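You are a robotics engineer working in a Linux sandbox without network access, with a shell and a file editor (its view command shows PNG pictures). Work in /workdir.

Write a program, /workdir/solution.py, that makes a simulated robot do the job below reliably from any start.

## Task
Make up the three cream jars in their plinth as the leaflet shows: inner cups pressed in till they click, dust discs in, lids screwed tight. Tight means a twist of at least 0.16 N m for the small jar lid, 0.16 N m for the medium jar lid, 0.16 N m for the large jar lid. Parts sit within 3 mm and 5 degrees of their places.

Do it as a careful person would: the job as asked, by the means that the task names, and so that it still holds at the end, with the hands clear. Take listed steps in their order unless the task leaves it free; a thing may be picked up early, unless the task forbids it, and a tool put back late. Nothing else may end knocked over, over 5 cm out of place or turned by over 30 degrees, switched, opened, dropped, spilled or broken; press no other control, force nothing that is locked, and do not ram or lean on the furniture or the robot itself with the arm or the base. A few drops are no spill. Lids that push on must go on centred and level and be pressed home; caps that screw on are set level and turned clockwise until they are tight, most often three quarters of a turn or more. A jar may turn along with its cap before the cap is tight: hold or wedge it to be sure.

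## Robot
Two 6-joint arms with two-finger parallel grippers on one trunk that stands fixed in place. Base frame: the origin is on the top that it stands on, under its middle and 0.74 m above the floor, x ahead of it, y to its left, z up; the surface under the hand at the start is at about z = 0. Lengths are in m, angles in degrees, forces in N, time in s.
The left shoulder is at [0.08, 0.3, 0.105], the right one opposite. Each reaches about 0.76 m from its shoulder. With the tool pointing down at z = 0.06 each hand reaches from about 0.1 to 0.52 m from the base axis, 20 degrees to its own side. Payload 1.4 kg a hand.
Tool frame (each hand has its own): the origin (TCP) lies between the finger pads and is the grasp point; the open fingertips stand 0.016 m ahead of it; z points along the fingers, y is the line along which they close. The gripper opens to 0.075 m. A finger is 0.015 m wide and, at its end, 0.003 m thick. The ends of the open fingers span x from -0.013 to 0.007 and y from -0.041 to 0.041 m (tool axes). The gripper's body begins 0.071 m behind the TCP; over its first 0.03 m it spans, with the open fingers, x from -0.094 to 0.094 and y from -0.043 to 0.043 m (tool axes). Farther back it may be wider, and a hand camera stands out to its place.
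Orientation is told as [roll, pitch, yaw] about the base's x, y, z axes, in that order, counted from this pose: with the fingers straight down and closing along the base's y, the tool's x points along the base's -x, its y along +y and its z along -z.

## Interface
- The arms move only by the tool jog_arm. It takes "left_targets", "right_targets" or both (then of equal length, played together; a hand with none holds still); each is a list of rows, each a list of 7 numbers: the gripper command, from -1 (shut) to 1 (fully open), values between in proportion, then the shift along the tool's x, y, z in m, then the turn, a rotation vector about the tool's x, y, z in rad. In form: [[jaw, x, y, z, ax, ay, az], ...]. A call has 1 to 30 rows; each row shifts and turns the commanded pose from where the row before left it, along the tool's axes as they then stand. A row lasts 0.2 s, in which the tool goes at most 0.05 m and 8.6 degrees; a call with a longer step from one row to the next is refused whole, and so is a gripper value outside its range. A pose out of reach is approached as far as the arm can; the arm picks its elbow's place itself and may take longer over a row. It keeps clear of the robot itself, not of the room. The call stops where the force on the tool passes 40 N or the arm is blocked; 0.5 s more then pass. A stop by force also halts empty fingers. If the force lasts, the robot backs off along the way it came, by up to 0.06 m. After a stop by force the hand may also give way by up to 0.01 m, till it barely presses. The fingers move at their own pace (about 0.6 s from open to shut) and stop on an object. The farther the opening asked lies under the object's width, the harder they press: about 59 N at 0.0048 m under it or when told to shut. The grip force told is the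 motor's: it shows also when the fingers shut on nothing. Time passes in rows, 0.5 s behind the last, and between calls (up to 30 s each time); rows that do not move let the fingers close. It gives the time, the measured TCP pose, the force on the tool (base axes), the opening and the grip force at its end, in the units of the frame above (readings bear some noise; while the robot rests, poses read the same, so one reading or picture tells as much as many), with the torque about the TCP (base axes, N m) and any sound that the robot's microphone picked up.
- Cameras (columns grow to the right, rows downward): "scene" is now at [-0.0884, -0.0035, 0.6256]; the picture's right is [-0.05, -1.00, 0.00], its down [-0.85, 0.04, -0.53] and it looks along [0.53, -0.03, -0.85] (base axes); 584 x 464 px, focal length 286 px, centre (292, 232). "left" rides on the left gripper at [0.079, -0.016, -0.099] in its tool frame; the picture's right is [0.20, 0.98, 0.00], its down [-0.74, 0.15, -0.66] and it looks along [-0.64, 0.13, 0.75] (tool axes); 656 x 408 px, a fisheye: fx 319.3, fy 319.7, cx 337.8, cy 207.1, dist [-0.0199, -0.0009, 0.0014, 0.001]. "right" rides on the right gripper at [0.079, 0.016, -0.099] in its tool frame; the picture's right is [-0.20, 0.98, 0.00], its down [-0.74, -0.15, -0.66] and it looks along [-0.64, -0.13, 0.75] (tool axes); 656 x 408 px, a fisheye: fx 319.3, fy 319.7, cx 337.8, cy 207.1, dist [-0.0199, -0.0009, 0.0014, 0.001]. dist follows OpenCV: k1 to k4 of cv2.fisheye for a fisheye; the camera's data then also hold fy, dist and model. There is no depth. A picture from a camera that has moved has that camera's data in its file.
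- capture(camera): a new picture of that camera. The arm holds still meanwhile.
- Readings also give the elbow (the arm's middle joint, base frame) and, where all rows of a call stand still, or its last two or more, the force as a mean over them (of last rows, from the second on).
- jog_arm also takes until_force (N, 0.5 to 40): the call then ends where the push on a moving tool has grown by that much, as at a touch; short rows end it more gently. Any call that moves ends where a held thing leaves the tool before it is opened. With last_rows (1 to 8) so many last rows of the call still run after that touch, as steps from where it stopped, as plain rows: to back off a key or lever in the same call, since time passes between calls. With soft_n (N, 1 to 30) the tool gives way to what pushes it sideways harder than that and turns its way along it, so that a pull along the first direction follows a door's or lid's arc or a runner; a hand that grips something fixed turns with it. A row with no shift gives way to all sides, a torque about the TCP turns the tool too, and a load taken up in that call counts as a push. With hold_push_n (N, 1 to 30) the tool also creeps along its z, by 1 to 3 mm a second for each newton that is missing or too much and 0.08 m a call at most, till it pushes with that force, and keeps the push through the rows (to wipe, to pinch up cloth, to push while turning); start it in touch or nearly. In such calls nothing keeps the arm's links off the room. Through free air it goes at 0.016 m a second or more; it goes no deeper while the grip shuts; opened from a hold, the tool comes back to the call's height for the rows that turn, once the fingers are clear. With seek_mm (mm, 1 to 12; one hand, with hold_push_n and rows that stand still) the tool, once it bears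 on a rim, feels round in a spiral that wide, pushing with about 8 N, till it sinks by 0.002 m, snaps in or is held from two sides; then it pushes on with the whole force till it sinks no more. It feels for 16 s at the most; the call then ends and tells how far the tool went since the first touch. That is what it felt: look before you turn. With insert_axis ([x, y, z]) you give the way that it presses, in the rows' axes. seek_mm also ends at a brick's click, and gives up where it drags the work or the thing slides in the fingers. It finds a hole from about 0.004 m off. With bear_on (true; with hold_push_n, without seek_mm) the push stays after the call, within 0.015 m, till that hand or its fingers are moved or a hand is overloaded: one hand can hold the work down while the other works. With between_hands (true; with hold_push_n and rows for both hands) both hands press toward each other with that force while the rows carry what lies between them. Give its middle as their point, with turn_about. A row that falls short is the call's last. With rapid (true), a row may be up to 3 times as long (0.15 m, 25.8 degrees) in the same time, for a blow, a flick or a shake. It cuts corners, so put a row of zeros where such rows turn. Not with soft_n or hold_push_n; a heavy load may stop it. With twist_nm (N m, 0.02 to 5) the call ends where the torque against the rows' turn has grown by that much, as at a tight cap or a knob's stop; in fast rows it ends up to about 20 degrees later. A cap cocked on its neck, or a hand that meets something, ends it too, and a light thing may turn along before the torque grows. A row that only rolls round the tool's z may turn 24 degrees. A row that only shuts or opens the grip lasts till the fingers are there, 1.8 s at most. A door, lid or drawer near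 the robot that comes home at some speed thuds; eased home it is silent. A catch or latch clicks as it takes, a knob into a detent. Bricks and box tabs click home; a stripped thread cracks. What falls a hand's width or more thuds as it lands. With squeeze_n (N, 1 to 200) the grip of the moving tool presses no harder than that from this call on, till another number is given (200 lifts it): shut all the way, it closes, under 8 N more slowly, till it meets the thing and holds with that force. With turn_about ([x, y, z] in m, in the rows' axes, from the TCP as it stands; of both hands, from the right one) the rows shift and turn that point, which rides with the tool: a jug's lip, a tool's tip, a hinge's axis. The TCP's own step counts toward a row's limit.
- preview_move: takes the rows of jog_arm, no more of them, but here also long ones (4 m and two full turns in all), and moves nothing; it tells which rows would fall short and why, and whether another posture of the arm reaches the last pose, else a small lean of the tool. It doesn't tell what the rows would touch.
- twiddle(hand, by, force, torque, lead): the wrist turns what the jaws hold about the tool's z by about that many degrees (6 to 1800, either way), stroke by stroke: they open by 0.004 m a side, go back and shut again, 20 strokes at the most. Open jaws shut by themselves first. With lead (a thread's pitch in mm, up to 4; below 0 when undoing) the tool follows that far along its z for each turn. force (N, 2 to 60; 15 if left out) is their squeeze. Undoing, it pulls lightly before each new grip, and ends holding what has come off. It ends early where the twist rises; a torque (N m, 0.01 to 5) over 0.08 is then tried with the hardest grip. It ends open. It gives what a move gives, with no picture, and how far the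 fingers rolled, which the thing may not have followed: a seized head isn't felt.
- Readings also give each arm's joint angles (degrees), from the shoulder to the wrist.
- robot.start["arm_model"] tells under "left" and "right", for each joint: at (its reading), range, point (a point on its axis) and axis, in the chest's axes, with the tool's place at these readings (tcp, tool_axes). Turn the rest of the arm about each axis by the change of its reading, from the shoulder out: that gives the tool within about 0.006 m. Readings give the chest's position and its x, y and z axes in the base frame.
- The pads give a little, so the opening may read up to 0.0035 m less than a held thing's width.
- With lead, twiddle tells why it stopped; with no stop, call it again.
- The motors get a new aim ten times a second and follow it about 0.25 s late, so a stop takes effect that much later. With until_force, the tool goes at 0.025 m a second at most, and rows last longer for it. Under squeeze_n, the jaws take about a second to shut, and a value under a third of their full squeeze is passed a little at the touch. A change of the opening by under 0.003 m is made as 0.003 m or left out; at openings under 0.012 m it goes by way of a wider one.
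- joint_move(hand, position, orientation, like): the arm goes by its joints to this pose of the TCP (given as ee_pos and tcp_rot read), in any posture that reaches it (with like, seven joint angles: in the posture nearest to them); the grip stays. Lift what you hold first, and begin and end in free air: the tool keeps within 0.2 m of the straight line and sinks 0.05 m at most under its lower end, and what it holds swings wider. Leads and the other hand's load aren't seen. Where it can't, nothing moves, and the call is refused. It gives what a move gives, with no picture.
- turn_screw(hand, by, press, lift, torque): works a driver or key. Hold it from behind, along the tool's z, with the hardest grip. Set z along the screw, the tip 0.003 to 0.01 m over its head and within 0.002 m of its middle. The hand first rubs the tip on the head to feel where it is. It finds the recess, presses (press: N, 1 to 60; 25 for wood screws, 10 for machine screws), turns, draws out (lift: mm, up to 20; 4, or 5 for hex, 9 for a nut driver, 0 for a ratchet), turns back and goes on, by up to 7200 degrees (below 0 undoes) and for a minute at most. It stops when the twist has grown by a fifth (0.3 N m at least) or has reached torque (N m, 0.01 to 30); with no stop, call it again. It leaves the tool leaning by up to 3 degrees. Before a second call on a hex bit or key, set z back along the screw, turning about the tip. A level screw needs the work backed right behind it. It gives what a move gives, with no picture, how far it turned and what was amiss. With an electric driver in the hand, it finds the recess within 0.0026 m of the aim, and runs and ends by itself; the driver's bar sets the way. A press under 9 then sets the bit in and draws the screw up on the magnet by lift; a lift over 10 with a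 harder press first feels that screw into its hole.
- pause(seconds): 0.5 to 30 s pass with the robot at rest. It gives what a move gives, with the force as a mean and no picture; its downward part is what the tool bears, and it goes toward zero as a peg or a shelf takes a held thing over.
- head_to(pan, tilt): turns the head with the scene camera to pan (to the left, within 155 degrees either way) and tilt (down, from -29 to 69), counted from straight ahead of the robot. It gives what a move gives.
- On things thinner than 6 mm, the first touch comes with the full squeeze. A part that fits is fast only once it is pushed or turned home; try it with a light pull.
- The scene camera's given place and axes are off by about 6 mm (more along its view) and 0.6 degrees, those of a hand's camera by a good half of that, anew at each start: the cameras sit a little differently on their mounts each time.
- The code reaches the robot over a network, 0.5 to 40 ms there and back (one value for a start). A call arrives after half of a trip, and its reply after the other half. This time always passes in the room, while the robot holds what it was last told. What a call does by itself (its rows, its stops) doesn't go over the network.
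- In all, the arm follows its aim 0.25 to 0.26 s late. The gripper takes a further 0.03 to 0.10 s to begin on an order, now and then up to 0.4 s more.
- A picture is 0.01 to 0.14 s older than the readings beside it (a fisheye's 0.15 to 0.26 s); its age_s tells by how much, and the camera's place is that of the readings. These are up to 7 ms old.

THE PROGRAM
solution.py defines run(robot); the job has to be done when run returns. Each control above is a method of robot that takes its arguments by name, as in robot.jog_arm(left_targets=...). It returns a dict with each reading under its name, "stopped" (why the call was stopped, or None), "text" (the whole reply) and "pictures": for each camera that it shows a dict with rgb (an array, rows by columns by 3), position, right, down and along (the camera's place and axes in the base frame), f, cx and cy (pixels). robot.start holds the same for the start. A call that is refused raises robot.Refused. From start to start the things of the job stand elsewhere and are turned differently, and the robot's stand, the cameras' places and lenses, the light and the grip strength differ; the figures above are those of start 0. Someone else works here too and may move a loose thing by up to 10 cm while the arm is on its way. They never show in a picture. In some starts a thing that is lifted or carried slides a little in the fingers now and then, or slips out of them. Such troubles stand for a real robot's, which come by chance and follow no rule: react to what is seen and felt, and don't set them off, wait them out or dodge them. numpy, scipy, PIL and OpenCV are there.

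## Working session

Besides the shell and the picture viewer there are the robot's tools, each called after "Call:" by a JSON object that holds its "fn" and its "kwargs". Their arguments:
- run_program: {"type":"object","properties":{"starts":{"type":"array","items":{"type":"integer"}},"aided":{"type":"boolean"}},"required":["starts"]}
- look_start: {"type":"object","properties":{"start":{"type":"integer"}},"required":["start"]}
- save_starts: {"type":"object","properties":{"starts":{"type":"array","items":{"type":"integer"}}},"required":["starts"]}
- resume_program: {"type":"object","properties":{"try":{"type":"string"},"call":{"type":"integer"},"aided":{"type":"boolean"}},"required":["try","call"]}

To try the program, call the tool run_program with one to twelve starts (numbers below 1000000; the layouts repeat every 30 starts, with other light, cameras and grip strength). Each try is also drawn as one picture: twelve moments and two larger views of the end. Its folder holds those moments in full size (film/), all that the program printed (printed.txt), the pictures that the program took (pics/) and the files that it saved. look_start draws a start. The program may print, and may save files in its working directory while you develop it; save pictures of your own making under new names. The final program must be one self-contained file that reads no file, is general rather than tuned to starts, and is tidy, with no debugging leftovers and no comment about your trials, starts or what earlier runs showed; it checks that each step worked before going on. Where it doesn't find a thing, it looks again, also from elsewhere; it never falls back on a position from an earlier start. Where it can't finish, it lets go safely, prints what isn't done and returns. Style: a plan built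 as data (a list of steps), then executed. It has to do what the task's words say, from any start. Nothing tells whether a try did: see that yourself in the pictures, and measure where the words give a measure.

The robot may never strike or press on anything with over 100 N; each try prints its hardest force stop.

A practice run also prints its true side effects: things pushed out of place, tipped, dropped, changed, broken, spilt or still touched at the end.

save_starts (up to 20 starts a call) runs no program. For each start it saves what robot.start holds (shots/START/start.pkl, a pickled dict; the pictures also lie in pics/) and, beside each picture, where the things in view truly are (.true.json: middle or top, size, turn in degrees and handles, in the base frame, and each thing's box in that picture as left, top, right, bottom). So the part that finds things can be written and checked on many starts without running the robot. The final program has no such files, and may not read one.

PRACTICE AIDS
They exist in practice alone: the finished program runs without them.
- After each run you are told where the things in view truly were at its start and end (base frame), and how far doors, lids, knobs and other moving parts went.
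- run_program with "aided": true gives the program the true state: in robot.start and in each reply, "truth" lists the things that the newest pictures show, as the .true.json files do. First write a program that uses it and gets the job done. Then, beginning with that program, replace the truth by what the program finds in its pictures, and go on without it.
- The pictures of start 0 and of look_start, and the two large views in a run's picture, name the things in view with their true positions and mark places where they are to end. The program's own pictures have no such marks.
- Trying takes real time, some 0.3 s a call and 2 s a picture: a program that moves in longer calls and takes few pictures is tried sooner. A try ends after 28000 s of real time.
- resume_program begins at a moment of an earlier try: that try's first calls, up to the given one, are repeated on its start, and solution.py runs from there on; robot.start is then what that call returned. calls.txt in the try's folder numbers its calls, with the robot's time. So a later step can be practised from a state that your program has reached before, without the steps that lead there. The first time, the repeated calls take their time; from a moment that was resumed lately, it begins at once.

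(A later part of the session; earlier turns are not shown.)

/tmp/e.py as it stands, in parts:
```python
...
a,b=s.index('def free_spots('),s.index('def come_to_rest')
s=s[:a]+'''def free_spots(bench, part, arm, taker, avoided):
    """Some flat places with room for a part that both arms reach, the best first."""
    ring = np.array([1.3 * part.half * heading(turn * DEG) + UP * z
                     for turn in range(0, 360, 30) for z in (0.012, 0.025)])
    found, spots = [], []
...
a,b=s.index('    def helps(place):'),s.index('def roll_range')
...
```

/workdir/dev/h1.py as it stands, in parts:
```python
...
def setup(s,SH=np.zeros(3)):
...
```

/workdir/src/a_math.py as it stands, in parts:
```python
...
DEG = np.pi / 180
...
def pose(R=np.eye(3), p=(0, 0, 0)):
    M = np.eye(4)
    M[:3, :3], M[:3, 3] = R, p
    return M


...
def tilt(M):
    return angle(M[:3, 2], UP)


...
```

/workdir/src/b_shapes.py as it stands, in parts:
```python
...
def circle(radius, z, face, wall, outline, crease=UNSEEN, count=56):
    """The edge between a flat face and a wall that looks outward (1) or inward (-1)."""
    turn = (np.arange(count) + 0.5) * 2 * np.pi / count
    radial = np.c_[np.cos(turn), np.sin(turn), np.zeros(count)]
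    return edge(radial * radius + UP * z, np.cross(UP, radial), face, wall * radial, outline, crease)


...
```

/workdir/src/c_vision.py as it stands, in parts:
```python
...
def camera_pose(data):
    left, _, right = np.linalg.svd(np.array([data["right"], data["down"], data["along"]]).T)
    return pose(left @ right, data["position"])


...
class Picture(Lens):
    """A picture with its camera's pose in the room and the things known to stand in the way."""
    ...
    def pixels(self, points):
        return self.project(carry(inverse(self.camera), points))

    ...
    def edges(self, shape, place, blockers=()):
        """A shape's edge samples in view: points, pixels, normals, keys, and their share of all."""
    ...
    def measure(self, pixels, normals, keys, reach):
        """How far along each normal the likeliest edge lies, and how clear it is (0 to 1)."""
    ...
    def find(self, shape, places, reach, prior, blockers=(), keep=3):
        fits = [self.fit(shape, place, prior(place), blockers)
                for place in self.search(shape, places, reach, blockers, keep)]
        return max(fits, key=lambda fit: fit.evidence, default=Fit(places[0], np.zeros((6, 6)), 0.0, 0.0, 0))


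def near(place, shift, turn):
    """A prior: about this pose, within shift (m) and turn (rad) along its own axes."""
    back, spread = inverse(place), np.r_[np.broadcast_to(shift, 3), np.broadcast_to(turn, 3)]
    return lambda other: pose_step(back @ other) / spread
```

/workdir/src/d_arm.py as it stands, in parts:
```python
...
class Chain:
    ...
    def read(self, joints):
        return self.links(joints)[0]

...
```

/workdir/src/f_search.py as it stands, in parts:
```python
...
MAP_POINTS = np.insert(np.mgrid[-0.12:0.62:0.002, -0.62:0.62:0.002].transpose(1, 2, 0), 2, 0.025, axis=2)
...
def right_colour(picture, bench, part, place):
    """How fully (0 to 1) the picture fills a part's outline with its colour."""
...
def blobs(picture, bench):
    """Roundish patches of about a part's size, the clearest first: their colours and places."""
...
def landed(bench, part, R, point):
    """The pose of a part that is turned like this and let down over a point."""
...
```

```bash
cd /workdir && cat src/j_steps.py; cat dev/trace.py
```

```text
from i_cell import *
# ---------------------------------------------------------------- the steps

PRESSES = (12, 18, 24, 28, 30, 30, 30, 30, 30)     # N, asked in turn of a press on a cup
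# Where a part is aimed, one try after another, from the middle of its seat (m, in the tool's axes).
ASIDES = [offset * heading(turn * DEG) for offset, turns in
          ((0, (0, 0)), (0.0014, (90, 270, 0, 180)), (0.0024, (45, 225, 135, 315))) for turn in turns]
SCREW_PUSH = 10                                    # N
TWIST = 0.26                                       # N m over the thread's own friction


def find_bench(cell):
    """Finds the plinth, and the parts roughly."""
    bench, data = cell.bench, cell.robot.start["pictures"]["scene"]
    plinth = find_plinth(Picture(data, camera_pose(data)))
    for pan, pitch in ((0, 58), (0, 66), (20, 55), (-20, 55)):
        if plinth is None:
            cell.robot.head_to(pan=pan, tilt=pitch)
            plinth = find_plinth(cell.scene())
    if plinth is None:
        raise Trouble("the plinth is nowhere to be seen")
    bench.lay_out(plinth)
    find_leaflet(cell.scene(), bench)
    cell.overview()


def calibrate(cell, arm):
    """Learns where an arm's fingers and camera truly are."""
    fingers = arm.chain.finger_views or study_fingers(arm, cell.robot.start["pictures"][arm.side])
    for goal in calibration_poses(arm, cell.bench):
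        if arm.leaned(goal) is not None:
            cell.go(arm, arm.leaned(goal))
            if not fingers:
                arm.take(cell.robot.pause(seconds=0.5))
                fingers = study_fingers(arm, cell.robot.capture(camera=arm.side)["pictures"][arm.side])
            snap(arm, cell.bench)
    if not fingers or len(arm.chain.views) < CALIBRATION_VIEWS / 2:
        raise Trouble("the hand camera does not make out the fingers and the plinth")


def sight_jar(picture, bench, jar):
    """Finds where a jar stands in its pocket."""
    prior = near(bench.seat(jar), (0.001, 0.001, 0.0003), (0.3 * DEG, 0.3 * DEG, 2 * DEG))
    fit = picture.find(jar.shape, [bench.seat(jar)], 0.003, lambda _: prior, bench.things([jar]))
    if fit.support > 0.45 and fit.count > 20:
        jar.pose = fit.pose


def over_seat(cell, arm, yaw, rise, aside=(0, 0, 0)):
    """The tool's pose that holds its part so high over the seat, or None."""
    tool = shifted(tool_at_seat(cell.bench, arm.held, arm.grip, yaw, rise), aside)
    return arm.leaned(tool, carry(tool, arm.grip[:3, 3]))


def line_up(cell, arm, yaw):
    """Brings the held part a little over its entry, by what the hand camera shows of both."""
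    bench, part = cell.bench, arm.held
    entry = ENTRY[part.kind](part)
    cell.go(arm, over_seat(cell, arm, yaw, entry + 0.022))
    for attempt in range(4):
        picture, seen = cell.see_hold(arm)
        if part.kind != "jar":
            sight_jar(picture, bench, bench.stack(part)[0])
        goal = over_seat(cell, arm, yaw, entry + 0.008)
        if not seen or goal is None or angle(arm.grip[:3, 2], -UP) > 10 * DEG:
            raise Trouble("it has slid askew in the fingers")
        shift, turn = arm.miss(goal, arm.grip[:3, 3])
        if attempt and np.hypot(*shift[:2]) < 0.0015 and turn < 1.5 * DEG:
            return
        arm.glide(goal, 0.3)
        arm.settle(goal, 0.001, arm.grip[:3, 3], 0.002, tries=5)


def height_over_seat(bench, part, place):
    return place[2, 3] - bench.seat(part)[2, 3]


def lower(cell, arm, yaw, aside):
    """Lets the held part down in short steps, steering at each, then with a light push; tells whether it went in."""
    part = arm.held
    entry, heights = ENTRY[part.kind](part), [height_over_seat(cell.bench, part, arm.tool @ arm.grip)]
    slack = {"jar": 0.004, "cup": part.height - 0.016, "disc": 0.003, "lid": 0.0065}[part.kind]
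    while heights[-1] > entry - 0.0055 and len(heights) < 24:
        stalled = len(heights) > 5 and heights[-6] < min(entry + 0.0045, heights[-1] + 0.001)
        goal = over_seat(cell, arm, yaw, heights[-1] - 0.0015, aside)
        if stalled or goal is None or arm.glide(goal)["stopped"]:
            break
        heights.append(height_over_seat(cell.bench, part, arm.tool @ arm.grip))
    if heights[-1] < entry - 0.002 or part.kind == "cup":
        arm.still(int(max(0, heights[-1]) / 0.002) + 3, hold_push_n=4, insert_axis=list(-arm.grip[:3, 2]))
    arm.check_hold()
    return height_over_seat(cell.bench, part, arm.tool @ arm.grip) < slack


def sight_seated(cell, arm, part):
    """Looks at a part on its seat; gives how high over it and how tilted it is, or None."""
    bench, picture = cell.bench, snap(arm, cell.bench)
    seat = bench.seat(part)
    spins = [0.0]
    if part.kind == "disc":
        spins = np.arange(0, 180, 15) * DEG if part.pose is None else [bearing(seat[:3, :3].T @ part.pose[:3, 0])]
    guesses = [seat @ pose(rot(UP * spin), UP * rise) for spin in spins for rise in (0, 0.004)]
    fit = picture.find(part.shape, guesses, 0.004, lambda guess: near(guess, (0.002, 0.002, 0.004), 3 * DEG),
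                       bench.things([part]))
    if fit.support < 0.4 or np.linalg.norm(fit.pose[:2, 3] - seat[:2, 3]) > 0.005:
        return None
    part.pose = fit.pose
    return height_over_seat(bench, part, fit.pose), tilt(fit.pose)


def sits_right(cell, arm, part):
    """Looks whether a part is on its seat."""
    seen = sight_seated(cell, arm, part)
    most = {"jar": 0.003, "cup": 0.016, "disc": 0.0035, "lid": 0.008}[part.kind]
    return seen is not None and seen[0] < most and seen[1] < 6 * DEG


def put_in(cell, part):
    """Fetches a part and sets it on its seat, unless it has fallen there."""
    seat = cell.bench.seat(part)[:3, 3]
    arm = part.trace is not None and np.linalg.norm(part.trace[:2] - seat[:2]) < 0.03 and cell.look_over(seat)
    if not arm or not sits_right(cell, arm, part):
        arm = cell.fetch(part)
        insert(cell, arm)
        if not sits_right(cell, arm, part) and part.kind != "cup":
            raise Trouble("it does not sit right")
    part.home, part.trace = True, None
    if part.kind == "jar":
        part.pose = cell.bench.seat(part)


def insert(cell, arm):
    """Sets the held part on its seat and lets it go. A lid is started on its thread."""
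    part, snaps = arm.held, arm.snaps
    for aside in ASIDES:
        option = seating(arm, cell.bench, part, arm.grip)
        if option is None:
            raise Trouble("its place is out of reach")
        line_up(cell, arm, option[1])
        if lower(cell, arm, option[1], arm.tool[:3, :3] @ aside):
            break
        arm.draw(backed(arm.tool, 0.015))
    else:
        raise Trouble("it does not go in")
    if part.kind == "lid":
        stroke(cell, arm, part)
        arm.ease()
    cell.release(arm)
    part.trace, part.clicked = part.middle, arm.snaps > snaps
    arm.spread(OPEN)


def worker_for(cell, part, height):
    """The arm that best works upright over a part's jar, and the yaws at which it can."""
    bench, jar = cell.bench, cell.bench.stack(part)[0]
    options = [(arm, roll_range(arm, jar.pose[:3, 3], height)) for arm in cell.arms]
    arm, yaws = max(options, key=lambda option: len(option[1]) + 8 * (option[0] is cell.nearest_hand(jar.middle)))
    if len(yaws) < 6:
        raise Trouble("its place is out of reach")
    return arm, yaws


def press_home(cell, cup):
    """Presses on a cup's flange with the fingertips, harder and harder, till it clicks."""
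    bench, jar = cell.bench, cell.bench.stack(cup)[0]
    top = bench.seat(cup)[2, 3] + cup.height
    arm, yaws = worker_for(cell, cup, top + TIP + 0.008)
    yaw = min(yaws[2:-2], key=lambda other: abs(wrap(other - yaw_of(arm.tool)))
              + sum(4 * max(0, 70 * DEG - abs(wrap(other - old, np.pi))) for old in cup.presses))
    cup.presses.append(yaw)
    snaps = arm.snaps
    cell.go(arm, arm.leaned(over(jar.pose[:3, 3], yaw, cup.pose[2, 3] + cup.height + TIP + 0.02)))
    sight_jar(snap(arm, bench), bench, jar)
    arm.spread(2 * cup.half - 0.0175)
    goal = over(jar.pose[:3, 3], yaw, cup.pose[2, 3] + cup.height + TIP + 0.004)
    arm.glide(goal, 0.4)
    arm.settle(goal, 0.0007, UP * TIP)
    arm.still(4, hold_push_n=6)
    for push in PRESSES[:2] if cup.clicked else PRESSES:
        arm.still(3, hold_push_n=push)
        if arm.snaps > snaps:
            break
    arm.ease()
    cup.clicked |= arm.snaps > snaps
    withdraw(arm, 0.012, 0.012)
    arm.spread(OPEN)
    sight_seated(cell, arm, cup)
    if not cup.clicked:
        raise Trouble("it has not clicked home")


def stroke(cell, arm, lid, step=5 * DEG, most=np.inf):
    """Turns the held lid clockwise as far as the wrist goes; gives the turn and whether the twist rose."""
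    axis, start = cell.bench.stack(lid)[0].pose[:3, 3], arm.tool
    centred = shifted(start, (axis - carry(start, arm.grip[:3, 3])) * (1, 1, 0))
    reads = []
    for turn in np.arange(step, min(most, 230 * DEG), step):
        joints = arm.joints_for(turned(centred, rot(-UP * turn), axis))
        if arm.chain.room(joints) < JOINT_MARGIN:
            break
        reads.append(arm.chain.read(joints))
    before = arm.joints[5]
    stopped = bool(reads) and arm.follow(reads, hold_push_n=SCREW_PUSH, twist_nm=TWIST)["stopped"]
    return before - arm.joints[5], bool(stopped) and "torque" in stopped


def regrip(cell, arm, lid, yaw):
    """Rolls the open hand to a yaw round the lid and shuts it there."""
    axis, height = cell.bench.stack(lid)[0].pose[:3, 3], lid.pose[2, 3] + lid.tips + TIP
    here = over(axis, yaw_of(arm.tool), height)
    arm.glide(here, 0.4)
    turn = wrap(yaw - arm.azimuth(axis)) - wrap(yaw_of(here) - arm.azimuth(axis))
    marks = [turned(here, rot(UP * turn * share), axis) for share in np.linspace(0, 1, 2 + int(abs(turn) / (7.5 * DEG)))[1:]]
    arm.follow([arm.chain.read(arm.joints_for(mark)) for mark in marks])
    arm.settle(marks[-1], 0.0008, UP * TIP, tries=6)
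    arm.shut(lid.squeeze)
    if abs(arm.opening - lid.width) > 0.005:
        raise Trouble("the fingers did not shut on it")
    arm.grip = inverse(hold_pose(lid, 0.0))


def screw_tight(cell, lid):
    """Turns a lid stroke by stroke, pressing it down, till the twist rises with the lid on its seat."""
    bench, jar = cell.bench, cell.bench.stack(lid)[0]
    arm, yaws = worker_for(cell, lid, lid.pose[2, 3] + lid.tips + TIP + 0.002)
    yaw = min(yaws, key=lambda other: abs(wrap(other - yaw_of(arm.tool))))
    cell.go(arm, arm.leaned(over(jar.pose[:3, 3], yaw, lid.pose[2, 3] + lid.height + TIP + 0.016)))
    sight_jar(snap(arm, bench), bench, jar)
    arm.spread(lid.width + 0.016)
    tight, total = False, 0.0
    try:
        arm.glide(over(jar.pose[:3, 3], yaw, lid.pose[2, 3] + lid.tips + TIP), 0.4)
        for _ in range(20):
            regrip(cell, arm, lid, yaws[0])
            turn, stopped = stroke(cell, arm, lid)
            for _ in range(6):
                if stopped and not tight:
                    more, stopped = stroke(cell, arm, lid, 2 * DEG)
                    turn, tight = turn + more, stopped and more < 20 * DEG
            arm.ease()
            arm.spread(lid.width + 0.016)
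            total += turn
            lid.pose = shifted(lid.pose, -UP * np.clip(turn / (2 * np.pi) * 0.003, 0, max(0, height_over_seat(bench, lid, lid.pose))))
            if tight or total > 1000 * DEG:
                break
    finally:
        arm.spread(lid.width + 0.016)
        withdraw(arm, lid.height - lid.tips + 0.004)
    arm.spread(OPEN)
    seen = sight_seated(cell, arm, lid)
    if not tight or seen is None or seen[0] > 0.0028 or seen[1] > 5 * DEG:
        raise Trouble("it is not tight on its seat")


def clear_hands(cell):
    for arm in cell.arms:
        park(arm, cell.bench)


# ---------------------------------------------------------------- the plan

ATTEMPTS = 5
# Large parts go in first, so that none can fall into a wider jar; lids go on where fewest stand beside.
LEAFLET_STEPS = [("jar", (2, 1, 0), [("put in the {}", put_in)]),
                 ("cup", (2, 1, 0), [("put in the {}", put_in), ("press the {} home", press_home)]),
                 ("disc", (2, 1, 0), [("put in the {}", put_in)]),
                 ("lid", (0, 1, 2), [("put on the {}", put_in), ("screw the {} tight", screw_tight)])]


@dataclass
class Step:
    name: str
    action: object
    arguments: tuple = ()
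    needs: tuple = ()        # names of the steps that must be done first


def make_plan(cell):
    """The steps in order. Each comes again at the end of its stage and of the job, in case it is still open."""
    plan = [Step("find the plinth", find_bench)]
    plan += [Step(f"calibrate the {arm.side} arm", calibrate, (arm,), (plan[0].name,)) for arm in cell.arms]
    last, stages = dict.fromkeys(range(len(SIZES)), tuple(step.name for step in plan)), []
    for kind, sizes, actions in LEAFLET_STEPS:
        stage = []
        for size, (words, action) in itertools.product(sizes, actions):
            part = cell.bench.parts[kind, size]
            stage.append(Step(words.format(part.name), action, (part,), last[size]))
            last[size] = (stage[-1].name,)
        plan += 2 * stage
        stages += stage
    return plan + stages + [Step("take the hands clear", clear_hands)]


def carry_out(cell, step):
    """Tries a step until it has worked; tells whether it has."""
    for attempt in range(ATTEMPTS):
        try:
            if attempt > 1 and step.needs:
                cell.check_plinth()
            step.action(cell, *step.arguments)
            return True
        except (Trouble, cell.robot.Refused) as trouble:
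            print(f"{step.name}: {trouble}")
            cell.let_go()
    return False


def run(robot):
    cell, done = Cell(robot), set()
    plan = make_plan(cell)
    for step in plan:
        if step.name not in done and done.issuperset(step.needs) and carry_out(cell, step):
            done.add(step.name)
    left = dict.fromkeys(step.name for step in plan if step.name not in done)
    print("Not done: " + "; ".join(left) if left else "All three jars are made up.")
# ======== development tracing (not part of the final program)
import time as _time, traceback as _tb, pickle as _pk, os as _os
np.set_printoptions(precision=1, suppress=True, linewidth=250)
_S = np.r_[[1e3] * 3, [1 / DEG] * 3]
_LOG = open('log.txt', 'w', buffering=1)
class _R:
    def __init__(s, robot, most=5000): s._r, s.n, s.most, s.start, s.Refused, s.truth, s.t = robot, 0, most, robot.start, robot.Refused, {}, 0
    def __getattr__(s, k):
        f = getattr(s._r, k)
        def g(*a, **kw):
            s.n += 1
            if s.n > s.most or _time.time() - _T0 > 3600: raise SystemExit('too many calls')
            r = f(*a, **kw); s.t = r.get('time', s.t); s.last = r['text']
            s.truth.update({t['name']: t for t in r.get('truth') or []})
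            ex = [l[:5] + l[-85:] if 'reach' in l else l for l in r['text'].split('\n') if l.startswith('heard') or 'out of reach' in l]
            if r.get('stopped') or ex: _L('   !', k, (r.get('stopped') or '')[:75], ex, {a: b for a, b in kw.items() if 'targets' not in a})
            return r
        return g
def _L(*a): print(_rb.n, '%.0f' % _rb.t, *a, file=_LOG)
def _wrap(name, after, owner=None):
    old = getattr(owner, name) if owner else globals()[name]
    def new(*a, **k):
        try: r = old(*a, **k)
        except Trouble as e: _L(' ', name, 'TROUBLE', e); raise
        after(r, *a, **k); return r
    setattr(owner, name, new) if owner else globals().__setitem__(name, new)
def _st(arm):
    r, s = arm.reply, arm.side
    return f"{s[0]} p{arm.tool[:3, 3] * 1e3} ff{r[s + '_finger_force']} q6 {arm.joints[5] / DEG:.0f} room {arm.chain.room(arm.joints) / DEG:.0f} F{r.get(s + '_mean force') or r[s + '_ft_force']} M{r[s + '_moment'][2]} w{arm.opening * 1e3:.1f}"
def _pp(p): return p.name + (' None' if p.pose is None else f' {p.middle * 1e3} t{tilt(p.pose) / DEG:.0f}')
def _tt(p):
    t = _rb.truth.get(p.name)
    return '' if not t else f" TRUE {np.array(t['centre']) * 1e3} t{t['tilt']} y{t['yaw']} {t['foot_top_z']}"
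_last = {}
_find = Picture.find
def _f(s, shape, *a, **k):
    r = _find(s, shape, *a, **k); _last[id(PLINTH if isinstance(shape, Group) else shape)] = r; _last['pic'] = s; return r
Picture.find = _f
def _sup(shape): r = _last.get(id(shape)); return '' if r is None else f's{r.support:.2f}/{r.count}'
def _show(shape, name):
    pic, fit = _last['pic'], _last[id(shape)]
    im = cv2.resize(np.uint8(pic.rgb), None, fx=2, fy=2, interpolation=cv2.INTER_CUBIC)
    pic.blockers = pic.blockers[:1]
    for p in pic.edges(shape, fit.pose)[1]: cv2.circle(im, tuple(np.int32(((p + .5) * 2 - .5) * 8)), 6, (0, 255, 255), -1, cv2.LINE_AA, 3)
    cv2.imwrite(f'v{_rb.n:04d}_{name}.jpg', im[..., ::-1])
_wrap('survey', lambda r, pic, b, loose, *a: _L('  survey', [p.name[0] + p.kind for p in r], 'none', [p.name[0] + p.kind for p in loose if p.pose is None]))
_wrap('overview', lambda r, c: _L(' overview', '; '.join(_pp(p) for p in c.bench.loose() if not p.sure)), Cell)
_wrap('choose', lambda r, c, p, s, *x: _L('  choose', _pp(p), [a.side for a in s], r and (r.arm.side, 'pitch %.0f' % (angle(r.hold[:3, 2], -UP) / DEG), r.opening)), Cell)
_wrap('poise', lambda r, c, p, g: _L('  poise', r, _pp(p), _sup(p.shape), _tt(p)), Cell)
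_wrap('allows', lambda r, a, g: r or _L('  DISALLOWED', a.side, g[:3, 3] * 1e3, _rb.last[:200]), Arm)
_wrap('take_posture', lambda r, a, j: _L('  POSTURE', _st(a), (a.joints - j) / DEG), Arm)
_wrap('travel', lambda r, *a: None)
_wrap('make_room', lambda r, c, p: _L('  MADE ROOM'), Cell)
_wrap('shut', lambda r, a, s: _L('  shut', _st(a)), Arm)
_wrap('settle', lambda r, a, g, w, pt=(0, 0, 0), *x, **k: r or _L('  unsettled', a.miss(g, pt)[0] * 1e3, '%.1f' % (a.miss(g)[1] / DEG)), Arm)
_wrap('study_grip', lambda r, a, pic: (_L('  grip', r, _sup(a.held.shape), a.grip[:3, 3] * 1e3, a.grip[:2, 2] / DEG, 'w%.1f' % (a.opening * 1e3)), _last[id(a.held.shape)].support < .55 and _show(a.held.shape, 'grip')))
_wrap('sight_jar', lambda r, pic, b, j: _L('  jar', _sup(j.shape), pose_step(inverse(b.seat(j)) @ j.pose) * _S))
_wrap('anchor', lambda r, a, b, *x: _L('   plinth', _sup(PLINTH), 'views', len(a.chain.views), pose_step(inverse(b.plinth) @ a.trim @ b.plinth) * _S))
_wrap('move_plinth', lambda r, b, p: _L('  PLINTH MOVED', p[:3, 3] * 1e3, bearing(p[:3, 0]) / DEG), Bench)
_wrap('line_up', lambda r, c, a, y: _L('  lined', (a.tool @ a.grip)[:3, 3] * 1e3 - c.bench.seat(a.held)[:3, 3] * 1e3, 'tilt %.1f' % (tilt(a.tool @ a.grip) / DEG), _st(a)))
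_wrap('lower', lambda r, c, a, y, k: _L('  lower', r, a.held.kind, k * 1e3, (a.tool @ a.grip)[:3, 3] * 1e3 - c.bench.seat(a.held)[:3, 3] * 1e3, _st(a)))
_wrap('sight_seated', lambda r, c, a, p: (_L('  seated', p.kind, (p.pose[:2, 3] - c.bench.seat(p)[:2, 3]) * 1e3 if r else None, r and 'h%.1f t%.1f' % (r[0] * 1e3, r[1] / DEG), _sup(p.shape), _tt(p)), _last[id(p.shape)].support < .55 and _show(p.shape, 'seated')))
_wrap('stroke', lambda r, c, a, l, *x, **k: _L('  stroke %.0f' % (r[0] / DEG), r[1], _st(a), 'off', (a.tool[:2, 3] - c.bench.stack(l)[0].pose[:2, 3]) * 1e3))
_wrap('set_down', lambda r, c, a, t: _L('  set down', _st(a)), Cell)
_wrap('calibrate', lambda r, c, a: _L(' errors', a.chain.errors[:6] * _S, a.chain.errors[6:12] / DEG, a.chain.errors[12:] * _S))
_wrap('study_fingers', lambda r, a, d: _L(' fingers', r, _sup(hand_shape(round(a.opening, 4)))))
_still = Arm.still
def _s(a, n, **k):
    r = _still(a, n, **k)
    if k.get('hold_push_n', 0) > 6: _L('  push', k['hold_push_n'], _st(a))
    return r
Arm.still = _s
_wrap('ease', lambda r, a: _L('  eased', _st(a)), Arm)
_wrap('release', lambda r, c, a, *x: _L('  released', _st(a)), Cell)
_wrap('lose', lambda r, a: None, Arm)
_wrap('take', lambda r, c, p, g: None, Cell)
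_carry = carry_out
def carry_out(cell, step):
    _L('STEP', step.name); r = _carry(cell, step); _L('DONE' if r else 'FAILED', step.name, 'real %.0f' % (_time.time() - _T0)); return r
_run = run
def run(robot):
    global _rb, _T0
    _T0 = _time.time(); _rb = _R(robot)
    try: _run(_rb)
    except BaseException: _tb.print_exc(file=_LOG); print(_tb.format_exc()[-600:])
    print('calls', _rb.n, 'time %.0f' % _rb.t, 'real %.0f' % (_time.time() - _T0))
```

```bash
cd /workdir && cat runs/027_start43/printed.txt | cut -c1-200; grep -n "STEP\|TROUBLE" runs/027_start43/log.txt | cut -c1-160 | head -60
```

```text
put in the medium outer jar: it slipped out of the fingers
put in the medium outer jar: it slipped out of the fingers
put in the medium inner cup: it is nowhere to be seen
All three jars are made up.
calls 1135 time 1576 real 1714
1:0 0 STEP find the plinth
4:4 8 STEP calibrate the left arm
16:29 47 STEP calibrate the right arm
28:54 86 STEP put in the large outer jar
62:130 184 STEP put in the medium outer jar
71:148 212   lose TROUBLE it slipped out of the fingers
72:148 212   take TROUBLE it slipped out of the fingers
83:168 233   lose TROUBLE it slipped out of the fingers
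84:168 233   take TROUBLE it slipped out of the fingers
106:217 281 STEP put in the small outer jar
128:268 327 STEP put in the large inner cup
165:351 425 STEP press the large inner cup home
176:369 445 STEP put in the medium inner cup
256:543 820 STEP press the medium inner cup home
268:563 842 STEP put in the small inner cup
290:611 890 STEP press the small inner cup home
301:631 912 STEP put in the large dust disc
337:703 997 STEP put in the medium dust disc
357:750 1042 STEP put in the small dust disc
392:824 1132 STEP put on the small jar lid
433:921 1253 STEP screw the small jar lid tight
449:957 1316 STEP put on the medium jar lid
472:1017 1388 STEP screw the medium jar lid tight
486:1046 1445 STEP put on the large jar lid
505:1098 1508 STEP screw the large jar lid tight
520:1133 1569 STEP take the hands clear
```

```bash
cd /workdir && sed -n '1,4p;128,256p' runs/027_start43/log.txt | grep -v "plinth s" | cut -c1-260; cat dev/pic.py; cat dev/mont.py
```

```text
0 0 STEP find the plinth
4 8  overview small outer jar [206.  166.9  26.1] t1; medium outer jar [299.4 198.   28.5] t2; large outer jar [249.7 311.2  28.2] t7; small inner cup [155.1 105.1  25.3] t1; medium inner cup [  56.8 -116.5   21.2] t13; large inner cup [138.8 -66.9  27.3] t25;
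4 8 DONE find the plinth real 31
4 8 STEP calibrate the left arm
268 327 STEP put in the large inner cup
268 327   choose large inner cup [138.8 -66.9  27.3] t25 ['right'] ('left', 'pitch 0', 0.066)
272 335   survey ['lcup', 'sdisc'] none []
272 335   choose large inner cup [134.1 -67.8  26.9] t24 ['right'] ('left', 'pitch 0', 0.066)
277 343   poise True large inner cup [134.  -67.4  26.9] t24 s0.78/109  TRUE [146. -72.  27.] t24 y29.0 [-0.005, 0.06]
282 347   unsettled [-0.7  1.1 -0. ] 0.2
286 352   shut l p[122.7 -67.4  54. ] ff8.5 q6 -27 room 14 F[0.03, 1.53, -0.11] M0.01 w45.9
290 355   grip True s0.68/85 [-1.  -0.5 52.2] [0.3 1.3] w45.9
293 358   grip True s0.63/81 [-1.  -0.5 52. ] [0.4 1.7] w45.9
293 358   survey ['mcup'] none []
301 368   released l p[173.6 -29.1  86.1] ff0.1 q6 -25 room 16 F[-0.1, 0.8, -1.6] M-0.04 w63.7
301 368   set down l p[173.6 -29.1  86.1] ff0.1 q6 -25 room 16 F[-0.1, 0.8, -1.6] M-0.04 w63.7
301 368   choose large inner cup [174.9 -29.5  29.3] t0 ['right'] ('right', 'pitch 0', 0.066)
307 385   survey ['lcup'] none []
307 385   choose large inner cup [175.5 -28.6  29.4] t0 ['right'] ('right', 'pitch 0', 0.066)
312 388   poise True large inner cup [175.5 -28.7  29.4] t1 s0.85/119  TRUE [186. -34.  29.] t0 y48.0 [0.008, 0.051]
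316 394   shut r p[174.4 -29.9  56.4] ff6.4 q6 -3 room 30 F[-0.51, -1.33, 0.89] M0.0 w46.4
320 397   grip True s0.68/85 [-2.2 -0.4 49.7] [0.1 0.3] w46.4
325 402   grip True s0.71/90 [-2.2 -0.3 49.7] [0.1 0.2] w46.4
325 402   jar s0.82/40 [ 0.   0.2 -0.   0.1  0.   0.2]
330 405   grip True s0.69/86 [-2.1 -0.3 49.5] [0.1 0.2] w46.4
330 405   jar s0.77/32 [ 0.1  0.2 -0.   0.1 -0.1  0.3]
330 405   lined [-0.4 -0.8 48.3] tilt 0.4 r p[285.7 -78.4 125.6] ff7.6 q6 0 room 13 F[0.89, 0.7, -0.58] M0.02 w46.4
343 419   lower True cup [0. 0. 0.] [2.1 1.4 6.5] r p[287.8 -76.3  83.9] ff9.9 q6 -0 room 23 F[0.51, 0.94, 3.58] M-0.02 w47.0
348 423   released r p[288.6 -77.  107.4] ff0.0 q6 0 room 17 F[-0.9, -0.8, -1.1] M0.0 w60.2
351 425   seated cup [0.7 0.5] h1.1 t0.6 s0.89/99  TRUE [299. -81.  50.] t0 y28.0 [0.029, 0.071]
351 425 DONE put in the large inner cup real 479
351 425 STEP press the large inner cup home
354 427   jar s0.93/18 [ 0.1  0.2 -0.   0.1 -0.1  0.3]
359 435   push 12 r p[287.  -75.8  86.5] ff0.1 q6 -1 room 23 F[1.81, 1.82, 8.74] M0.0 w39.7
360 436   push 18 r p[286.7 -76.2  85.6] ff0.2 q6 -1 room 24 F[1.53, 1.58, 13.58] M0.01 w39.7
361 437    ! jog_arm  ['heard: snap'] {'hold_push_n': 24}
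361 437   push 24 r p[286.6 -75.9  84.3] ff0.5 q6 -1 room 25 F[0.89, 1.29, 17.69] M-0.03 w39.7
362 440   eased r p[286.8 -75.7  85.7] ff0.1 q6 -1 room 24 F[-0.97, -1.81, 6.52] M0.0 w39.4
369 445   seated cup [0.6 0.3] h0.2 t0.3 s0.85/94  TRUE [299. -80.  49.] t0 y28.0 [0.028, 0.07]
369 445 DONE press the large inner cup home real 498
369 445 STEP put in the medium inner cup
369 445   choose medium inner cup [  45.7 -116.7   18.6] t1 ['left', 'right'] ('left', 'pitch 0', 0.057999999999999996)
375 464   survey ['sdisc', 'slid'] none ['mcup']
378 476  overview medium inner cup [475.3 180.9  24.2] t16; medium dust disc [ 376.4 -196.9   17. ] t4; large dust disc [371.3  99.7  17.3] t3; medium jar lid [ 274.  -270.7   22.2] t4; large jar lid [ 379.4 -324.4   20.6] t3
378 476   choose medium inner cup [475.3 180.9  24.2] t16 ['left', 'right'] None
381 486   survey [] none ['mcup']
383 493  overview medium inner cup None; medium dust disc [ 376.4 -196.9   17. ] t4; large dust disc [371.2  99.8  17.3] t4; medium jar lid [ 273.8 -270.9   22.3] t4; large jar lid [ 379.3 -324.2   20.7] t3
386 501   survey [] none ['mcup']
390 515   survey ['mdisc'] none ['mcup']
394 528   survey [] none ['mcup']
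397 534   survey ['ldisc'] none ['mcup']
400 540   survey ['sdisc', 'ldisc'] none ['mcup']
404 553   survey [] none ['mcup']
408 565   survey ['scup'] none ['mcup']
411 569   survey ['scup'] none ['mcup']
414 574   survey [] none ['mcup']
417 578   survey [] none ['mcup']
421 585   survey [] none ['mcup']
424 590   survey ['llid'] none ['mcup']
427 595   survey ['mdisc', 'llid'] none ['mcup']
430 600   survey ['scup', 'mdisc'] none ['mcup']
434 614   survey ['scup', 'mcup'] none []
434 614   choose medium inner cup [  47.9 -118.8   18. ] t0 ['left', 'right'] ('left', 'pitch 0', 0.057999999999999996)
437 619   survey ['sdisc', 'slid'] none ['mcup']
440 630  overview medium inner cup None; medium jar lid [ 274.1 -270.7   22.3] t4
443 637   survey [] none ['mcup']
447 649   survey ['mdisc'] none ['mcup']
451 660   survey [] none ['mcup']
454 665   survey ['ldisc'] none ['mcup']
457 670   survey ['sdisc', 'ldisc'] none ['mcup']
461 683   survey ['sdisc'] none ['mcup']
465 695   survey ['scup'] none ['mcup']
468 699   survey ['scup'] none ['mcup']
471 704   survey [] none ['mcup']
474 708   survey [] none ['mcup']
478 715   survey [] none ['mcup']
481 720   survey ['llid'] none ['mcup']
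484 725   survey ['mdisc', 'llid'] none ['mcup']
487 730   survey ['scup'] none ['mcup']
491 744   survey ['scup', 'mcup'] none []
491 744   choose medium inner cup [  47.9 -118.5   18.4] t0 ['left', 'right'] ('left', 'pitch 0', 0.057999999999999996)
494 749   survey ['sdisc', 'slid'] none ['mcup']
497 761  overview medium inner cup [  57.2 -115.9   21.1] t12; medium jar lid [ 273.9 -270.9   22.2] t4
497 761   choose medium inner cup [  57.2 -115.9   21.1] t12 ['left', 'right'] ('left', 'pitch 0', 0.057999999999999996)
501 773   survey ['sdisc', 'slid', 'mcup'] none []
501 773   choose medium inner cup [  47.9 -115.3   19.1] t0 ['left', 'right'] ('left', 'pitch 0', 0.057999999999999996)
506 779   poise True medium inner cup [  46.6 -115.2   18.7] t1 s0.75/106  TRUE [  60. -120.   20.] t0 y-121.0 [0.0, 0.04]
513 787   shut l p[  46.5 -114.3   45.6] ff9.4 q6 -39 room 9 F[-0.25, -1.0, 0.15] M0.04 w37.8
516 789   grip True s0.61/75 [-0.3  0.7 46.7] [ 0.  -0.5] w37.8
522 799   grip True s0.72/91 [-0.2  0.7 46.4] [ 0.  -0.4] w37.8
522 799   jar s0.85/55 [-0.2 -0.1  0.1 -0.   0.   0.1]
527 802   grip True s0.75/95 [-0.   0.6 46.1] [ 0.  -0.3] w37.8
527 802   jar s0.84/41 [-0.2 -0.1  0.1  0.1 -0.   0.1]
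527 802   lined [-0.9 -0.3 44.2] tilt 0.4 l p[286.6   6.9 118.1] ff9.5 q6 44 room 7 F[1.27, -0.83, 0.62] M0.0 w37.8
535 812   lower True cup [0. 0. 0.] [ 1.5 -0.4  7.5] l p[288.1   7.1  81.4] ff13.9 q6 44 room 17 F[1.85, -2.36, 3.14] M-0.02 w38.9
540 817   released l p[287.7   7.6 111.7] ff0.0 q6 44 room 9 F[-2.4, 2.3, -2.4] M-0.05 w51.8
543 820   seated cup [ 0.2 -0.2] h1.3 t0.3 s0.88/97  TRUE [298.   3.  49.] t0 y8.0 [0.029, 0.068]
543 820 DONE put in the medium inner cup real 803
543 820 STEP press the medium inner cup home
"pic.py run call...: the picture files of these capture calls"
import sys,glob,os
d='/workdir/runs/'+sys.argv[1]
caps=[int(l.split()[0]) for l in open(d+'/calls.txt') if 'capture' in l]
files=sorted((f for f in glob.glob(d+'/pics/*.png') if not os.path.basename(f).startswith('000')),key=lambda f:int(os.path.basename(f).split('_')[0]))
if len(files)!=len(caps): print('count differs',len(files),len(caps),file=sys.stderr)
print(*[files[max(i for i,c in enumerate(caps) if c<=int(a))] for a in sys.argv[2:]])
import sys,cv2,numpy as np
cols=int(sys.argv[1]);x0,y0,x1,y1=map(int,sys.argv[2].split(','));k=float(sys.argv[3])
T=[]
for f in sys.argv[4:]:
    im=cv2.imread(f);s=im.shape[1]//656 or 1
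    t=cv2.resize(im[y0*s:y1*s,x0*s:x1*s],None,fx=k/s,fy=k/s,interpolation=cv2.INTER_AREA if k<s else cv2.INTER_CUBIC)
    cv2.putText(t,f.split('/')[-1][:-4],(3,14),0,.5,(255,255,255),1);T.append(t)
while len(T)%cols:T.append(T[0]*0)
cv2.imwrite('/tmp/m.png',np.vstack([np.hstack(T[i:i+cols]) for i in range(0,len(T),cols)]))
```

```bash
cd /workdir && python3 dev/mont.py 2 0,0,656,408 1 $(python3 dev/pic.py 027_start43 375 434 437 501)
```

```text
(no output)
```

View /tmp/m.png

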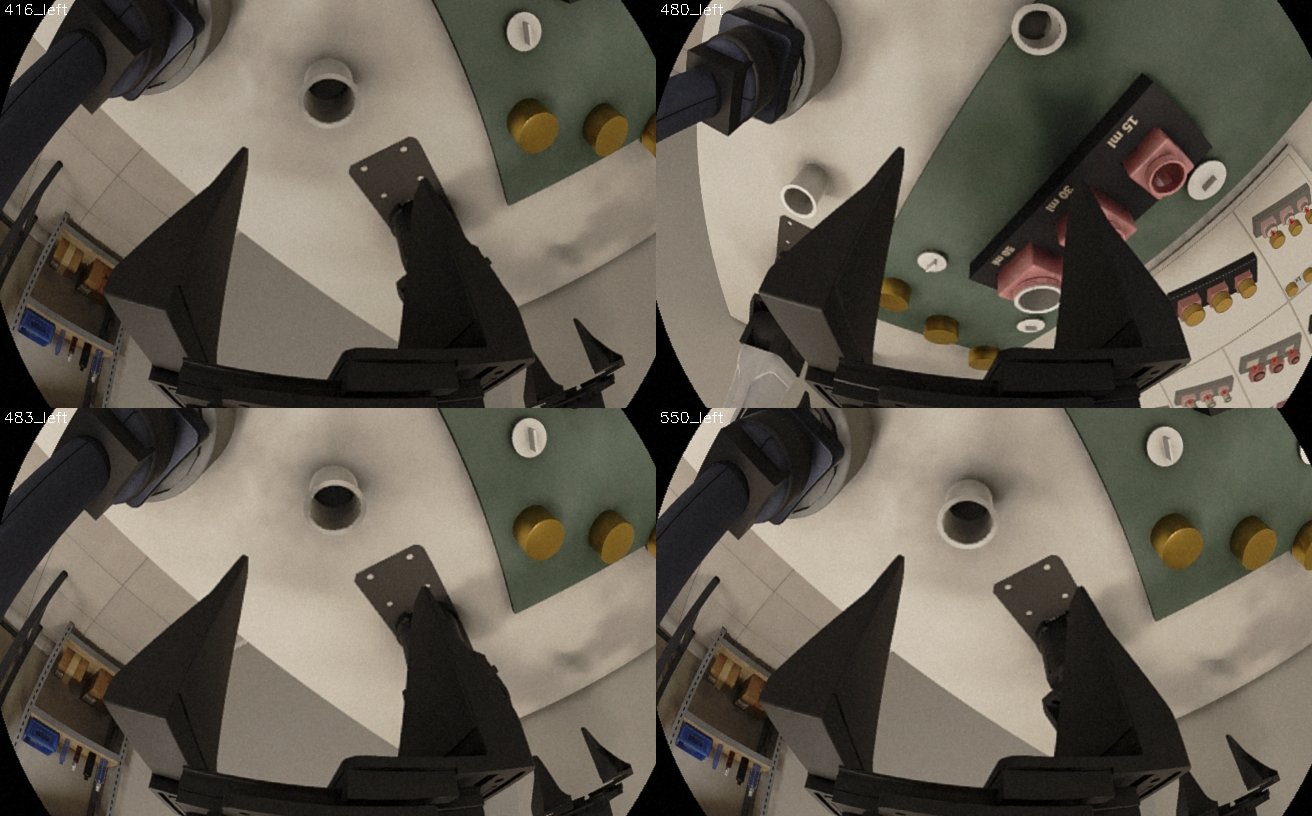

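```bash
cd /workdir && cat dev/q1.py; ls runs/027_start43 | head -30; cat runs/027_start43/pics/416_left.json; ls dev
```

```text
import sys;A=sys.argv;sys.argv=['x','99','0']
exec(open('/workdir/dev/h1.py').read())
from PIL import Image
np.set_printoptions(precision=1)
def load(f):
    d=json.load(open(f[:-4]+'.json')); d['rgb']=np.array(Image.open(f).convert('RGB')); return d
cell=setup(2); b=cell.bench
for p in b.parts.values():
    if p.kind!='lid': p.pose=b.seat(p); p.home=True
lid=b.parts['lid',0]; true=lid.middle
for f in ('647_right','481_right','649_scene'):
    d=load(f'runs/021_start2/pics/{f}.png'); pic=Picture(d,camera_pose(d))
    if 'scene' not in f:
        fit=sight_plinth(pic,b,True)
        if fit: pic.camera=b.plinth@inverse(fit.pose)@pic.camera
        lid.pose,lid.sure=None,False
        print(f,bool(fit),[p.name for p in survey(pic,b,b.loose())],lid.pose is not None and (lid.middle-true)*1e3)
    else:
        pic.camera=b.plinth@inverse(find_plinth(pic))@pic.camera
        lid.pose=None; print([ (c,p*1e3) for c,p in blobs(pic,b) if c==2])
        print(seek(pic,b,[lid],blobs(pic,b),.35,8),lid.pose is not None and (lid.middle-true)*1e3)
    r=recognise(pic,b,lid,true); print('  ',r.support,r.count,r.breadth,tilt(r.pose)/DEG,right_colour(pic,b,lid,r.pose))
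calls.txt
film
film.png
log.txt
pics
printed.txt
solution.py
v0849_grip.jpg
v0884_grip.jpg
v0890_grip.jpg
v0921_seated.jpg
v0984_grip.jpg
v0989_grip.jpg
v1069_grip.jpg
v1075_grip.jpg
{"position": [0.1043, -0.0366, 0.2303], "right": [0.859, -0.51, 0.0444], "down": [-0.3702, -0.5588, 0.742], "along": [-0.3537, -0.6538, -0.6689], "f": 319.3, "cx": 337.8, "cy": 207.1, "fy": 319.7, "dist": [-0.0199, -0.0009, 0.0014, 0.001], "model": "fisheye", "age_s": 0.24}__pycache__
ba.py
c1.py
c2.py
cal.pkl
chains.pkl
ck_lid0.pkl
ck_lid1.pkl
ck_lid2.pkl
dims.py
exp_preview.py
exp_preview2.py
exp_preview3.py
exp_preview4.py
exp_text.py
f1.py
f2.py
f3.py
f_eyes_old.py
fing.npy
fit0.py
fit1.py
fr.py
g1.py
g2.py
h1.py
k1.py
k2.py
kin.py
lg.sh
lib0.py
m1.py
m2.py
mont.py
p2.py
p3.py
p4.py
pic.py
q1.py
s0.py
s1.py
s2.py
s3.py
s4.py
stats.py
sub.py
t1.py
t2.py
trace.py
v1.py
v2.py
x.py
```

```bash
cd /workdir && cat dev/h1.py | head -50; cat > dev/q2.py <<'EOF'
import sys;A=sys.argv;sys.argv=['x','99','0']
exec(open('/workdir/dev/h1.py').read())
from PIL import Image
np.set_printoptions(precision=1)
def load(f):
    d=json.load(open(f[:-4]+'.json')); d['rgb']=np.array(Image.open(f).convert('RGB')); return d
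cell=setup(13); b=cell.bench
for p in b.parts.values(): p.pose=None
cup=b.parts['cup',1]
T=[]
for f,px in (('416_left',(330,95)),('483_left',(335,94)),('550_left',(312,108))):
    d=load(f'runs/027_start43/pics/{f}.png'); pic=Picture(d,camera_pose(d))
    pts=MAP_POINTS.reshape(-1,3); pt=pts[np.linalg.norm(pic.pixels(pts)-px,axis=1).argmin()]
    print(f,pt*1e3,pic.faint,[(c,(p*1e3).round()) for c,p in blobs(pic,b) if np.linalg.norm(p-pt)<.03])
    g=landed(b,cup,np.eye(3),pt)
    r=pic.find(cup.shape,[g],0.02,lambda q:near(q,0.02,0.15))
    print('  ',r.support,r.count,r.breadth,tilt(r.pose)/DEG,r.pose[:3,3]*1e3,right_colour(pic,b,cup,r.pose))
    pts_,pix,nrm,keys,_=pic.edges(cup.shape,r.pose); off,clear=pic.measure(pix,nrm,keys,1.5)
    k=8;x0,y0=px[0]-45,px[1]-45
    im=cv2.resize(d['rgb'][y0:y0+90,x0:x0+90],None,fx=5,fy=5,interpolation=cv2.INTER_CUBIC); im2=im.copy()
    for p,o,c in zip(pix,off,clear):
        v=c*np.exp(-.5*(o/.7)**2); cv2.circle(im2,tuple(np.int32((p+.5-(x0,y0))*5)),2,(255*(1-v),255*v,0),-1)
    T.append(np.vstack([im,im2]))
cv2.imwrite('/tmp/m.png',np.hstack(T)[...,::-1])
EOF
OMP_NUM_THREADS=1 python3 dev/q2.py
```

```text
"plans every part's way to its seat from the true places; 'fall' makes parts lie at random"
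import sys,pickle,json,time;sys.path.insert(0,'/workdir/src')
from j_steps import *
np.set_printoptions(precision=0,suppress=True)
class Rb: pass
def setup(s,SH=np.zeros(3)):
    rb=Rb(); rb.start=pickle.load(open(f'/workdir/shots/{s}/start.pkl','rb'))
    th={}
    for c in ('left','right','scene'): th.update({t['name']:t for t in json.load(open(f'/workdir/shots/{s}/pics/000_{c}.true.json'))['things']})
    cell=Cell(rb); b=cell.bench
    b.lay_out(pose(p=(*th['jar plinth']['centre'][:2]+SH[:2],PLINTH_TOP)))
    d=rb.start['pictures']['scene']; find_leaflet(Picture(d,camera_pose(d)),b)
    cell.note=""
    for p in b.parts.values():
        t=th.get(p.name)
        if not t: continue
        c=np.array(t['centre'])+SH; o=b.off_board(c); ax=int(o.argmax()); out=np.eye(3)[ax]*np.sign(carry(inverse(b.board),c)[ax])
        p.pose=landed(b,p,rot(np.cross(UP,out)*t['tilt']*DEG)@rot(UP*t['yaw']*DEG),c); p.sure=True
    return cell
def plan(cell,p):
    b=cell.bench; seaters=cell.seaters(p); way=[]; fav=None
    for _ in range(6):
        g=cell.choose(p,seaters,fav)
        if g is None: return way+['NO GRASP t%.0f %s'%(tilt(p.pose)/DEG,p.middle*1e3)]
        a=g.arm; way.append('%s%.0f'%(a.side[0],angle(g.hold[:3,2],-UP)/DEG))
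        if lookout(a,p.middle,yaw_of(p.pose@g.hold)) is None: way.append('NO LOOKOUT')
        a.joints=a.joints_for(p.pose@g.hold); a.held,a.grip,a.span,p.pose=p,inverse(g.settled),g.span,None
        if a in seaters and g.direct: a.held=None; return way
        fav=None if a in seaters else seaters[0]
        try: tool=cell.spot_for(a,a if a in seaters else seaters[0])
        except Trouble: a.held=None; return way+['NO SPOT']
        up=nearly(a,shifted(tool,UP*.07),carry(tool,a.grip[:3,3]))
        if up is None or aloft(a,up) is None: way.append('NO ALOFT')
        place=tool@a.grip; a.held=None; t=tilt(place)/DEG; z=place[:3,2]
        way.append('>%.0f'%t); p.pose=come_to_rest(b,p,place)
    return way+['ENDLESS']
rng=np.random.default_rng(int(sys.argv[2])); fall=len(sys.argv)>3
for s in range(int(sys.argv[1]),30,2):
    cell=setup(s,rng.normal(0,.006,3)*[1,1,0]); b=cell.bench; out=[]; t0=time.time()
    for kind,sizes,_ in LEAFLET_STEPS:
        for size in sizes:
            p=b.parts[kind,size]; cell.shunned.clear()
            if p.pose is not None:
                if fall and rng.random()<.3:
                    ax=heading(rng.uniform(0,7)); t=155 if kind=='disc' else rng.choice([90,180])
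                    p.pose=landed(b,p,rot(ax*t*DEG)@rot(UP*bearing(ax)),p.middle); w=[f'[{t}]']+plan(cell,p)
                else: w=[] if fall else plan(cell,p)
                if len(w)>(3 if not fall else 6) or any(x[0] in 'NE' for x in w): out.append(p.name[0]+kind+' '+' '.join(w))
            p.pose=b.seat(p); p.home=True
    print(s,'%.0fs'%(time.time()-t0),'' if fall else cell.note,'; '.join(out),flush=True)
416_left [  52. -132.   25.] [3.7 2.8 2.4] []
   0.46589318664061075 63 0.13545422927041978 0.9517180160407207 [  49.3 -133.9  -15.1] 0.503169368617681
483_left [  52. -130.   25.] [3.7 2.8 2.4] []
   0.545867009131336 75 0.1801702147053443 0.9632829421657507 [  49.3 -132.7  -13. ] 0.6032604029411861
550_left [  50. -130.   25.] [3.7 2.8 2.4] []
   0.8385623444609065 119 0.3686316048187342 2.9287610561744244 [  53.5 -126.6    7.6] 0.7160156219505565
```

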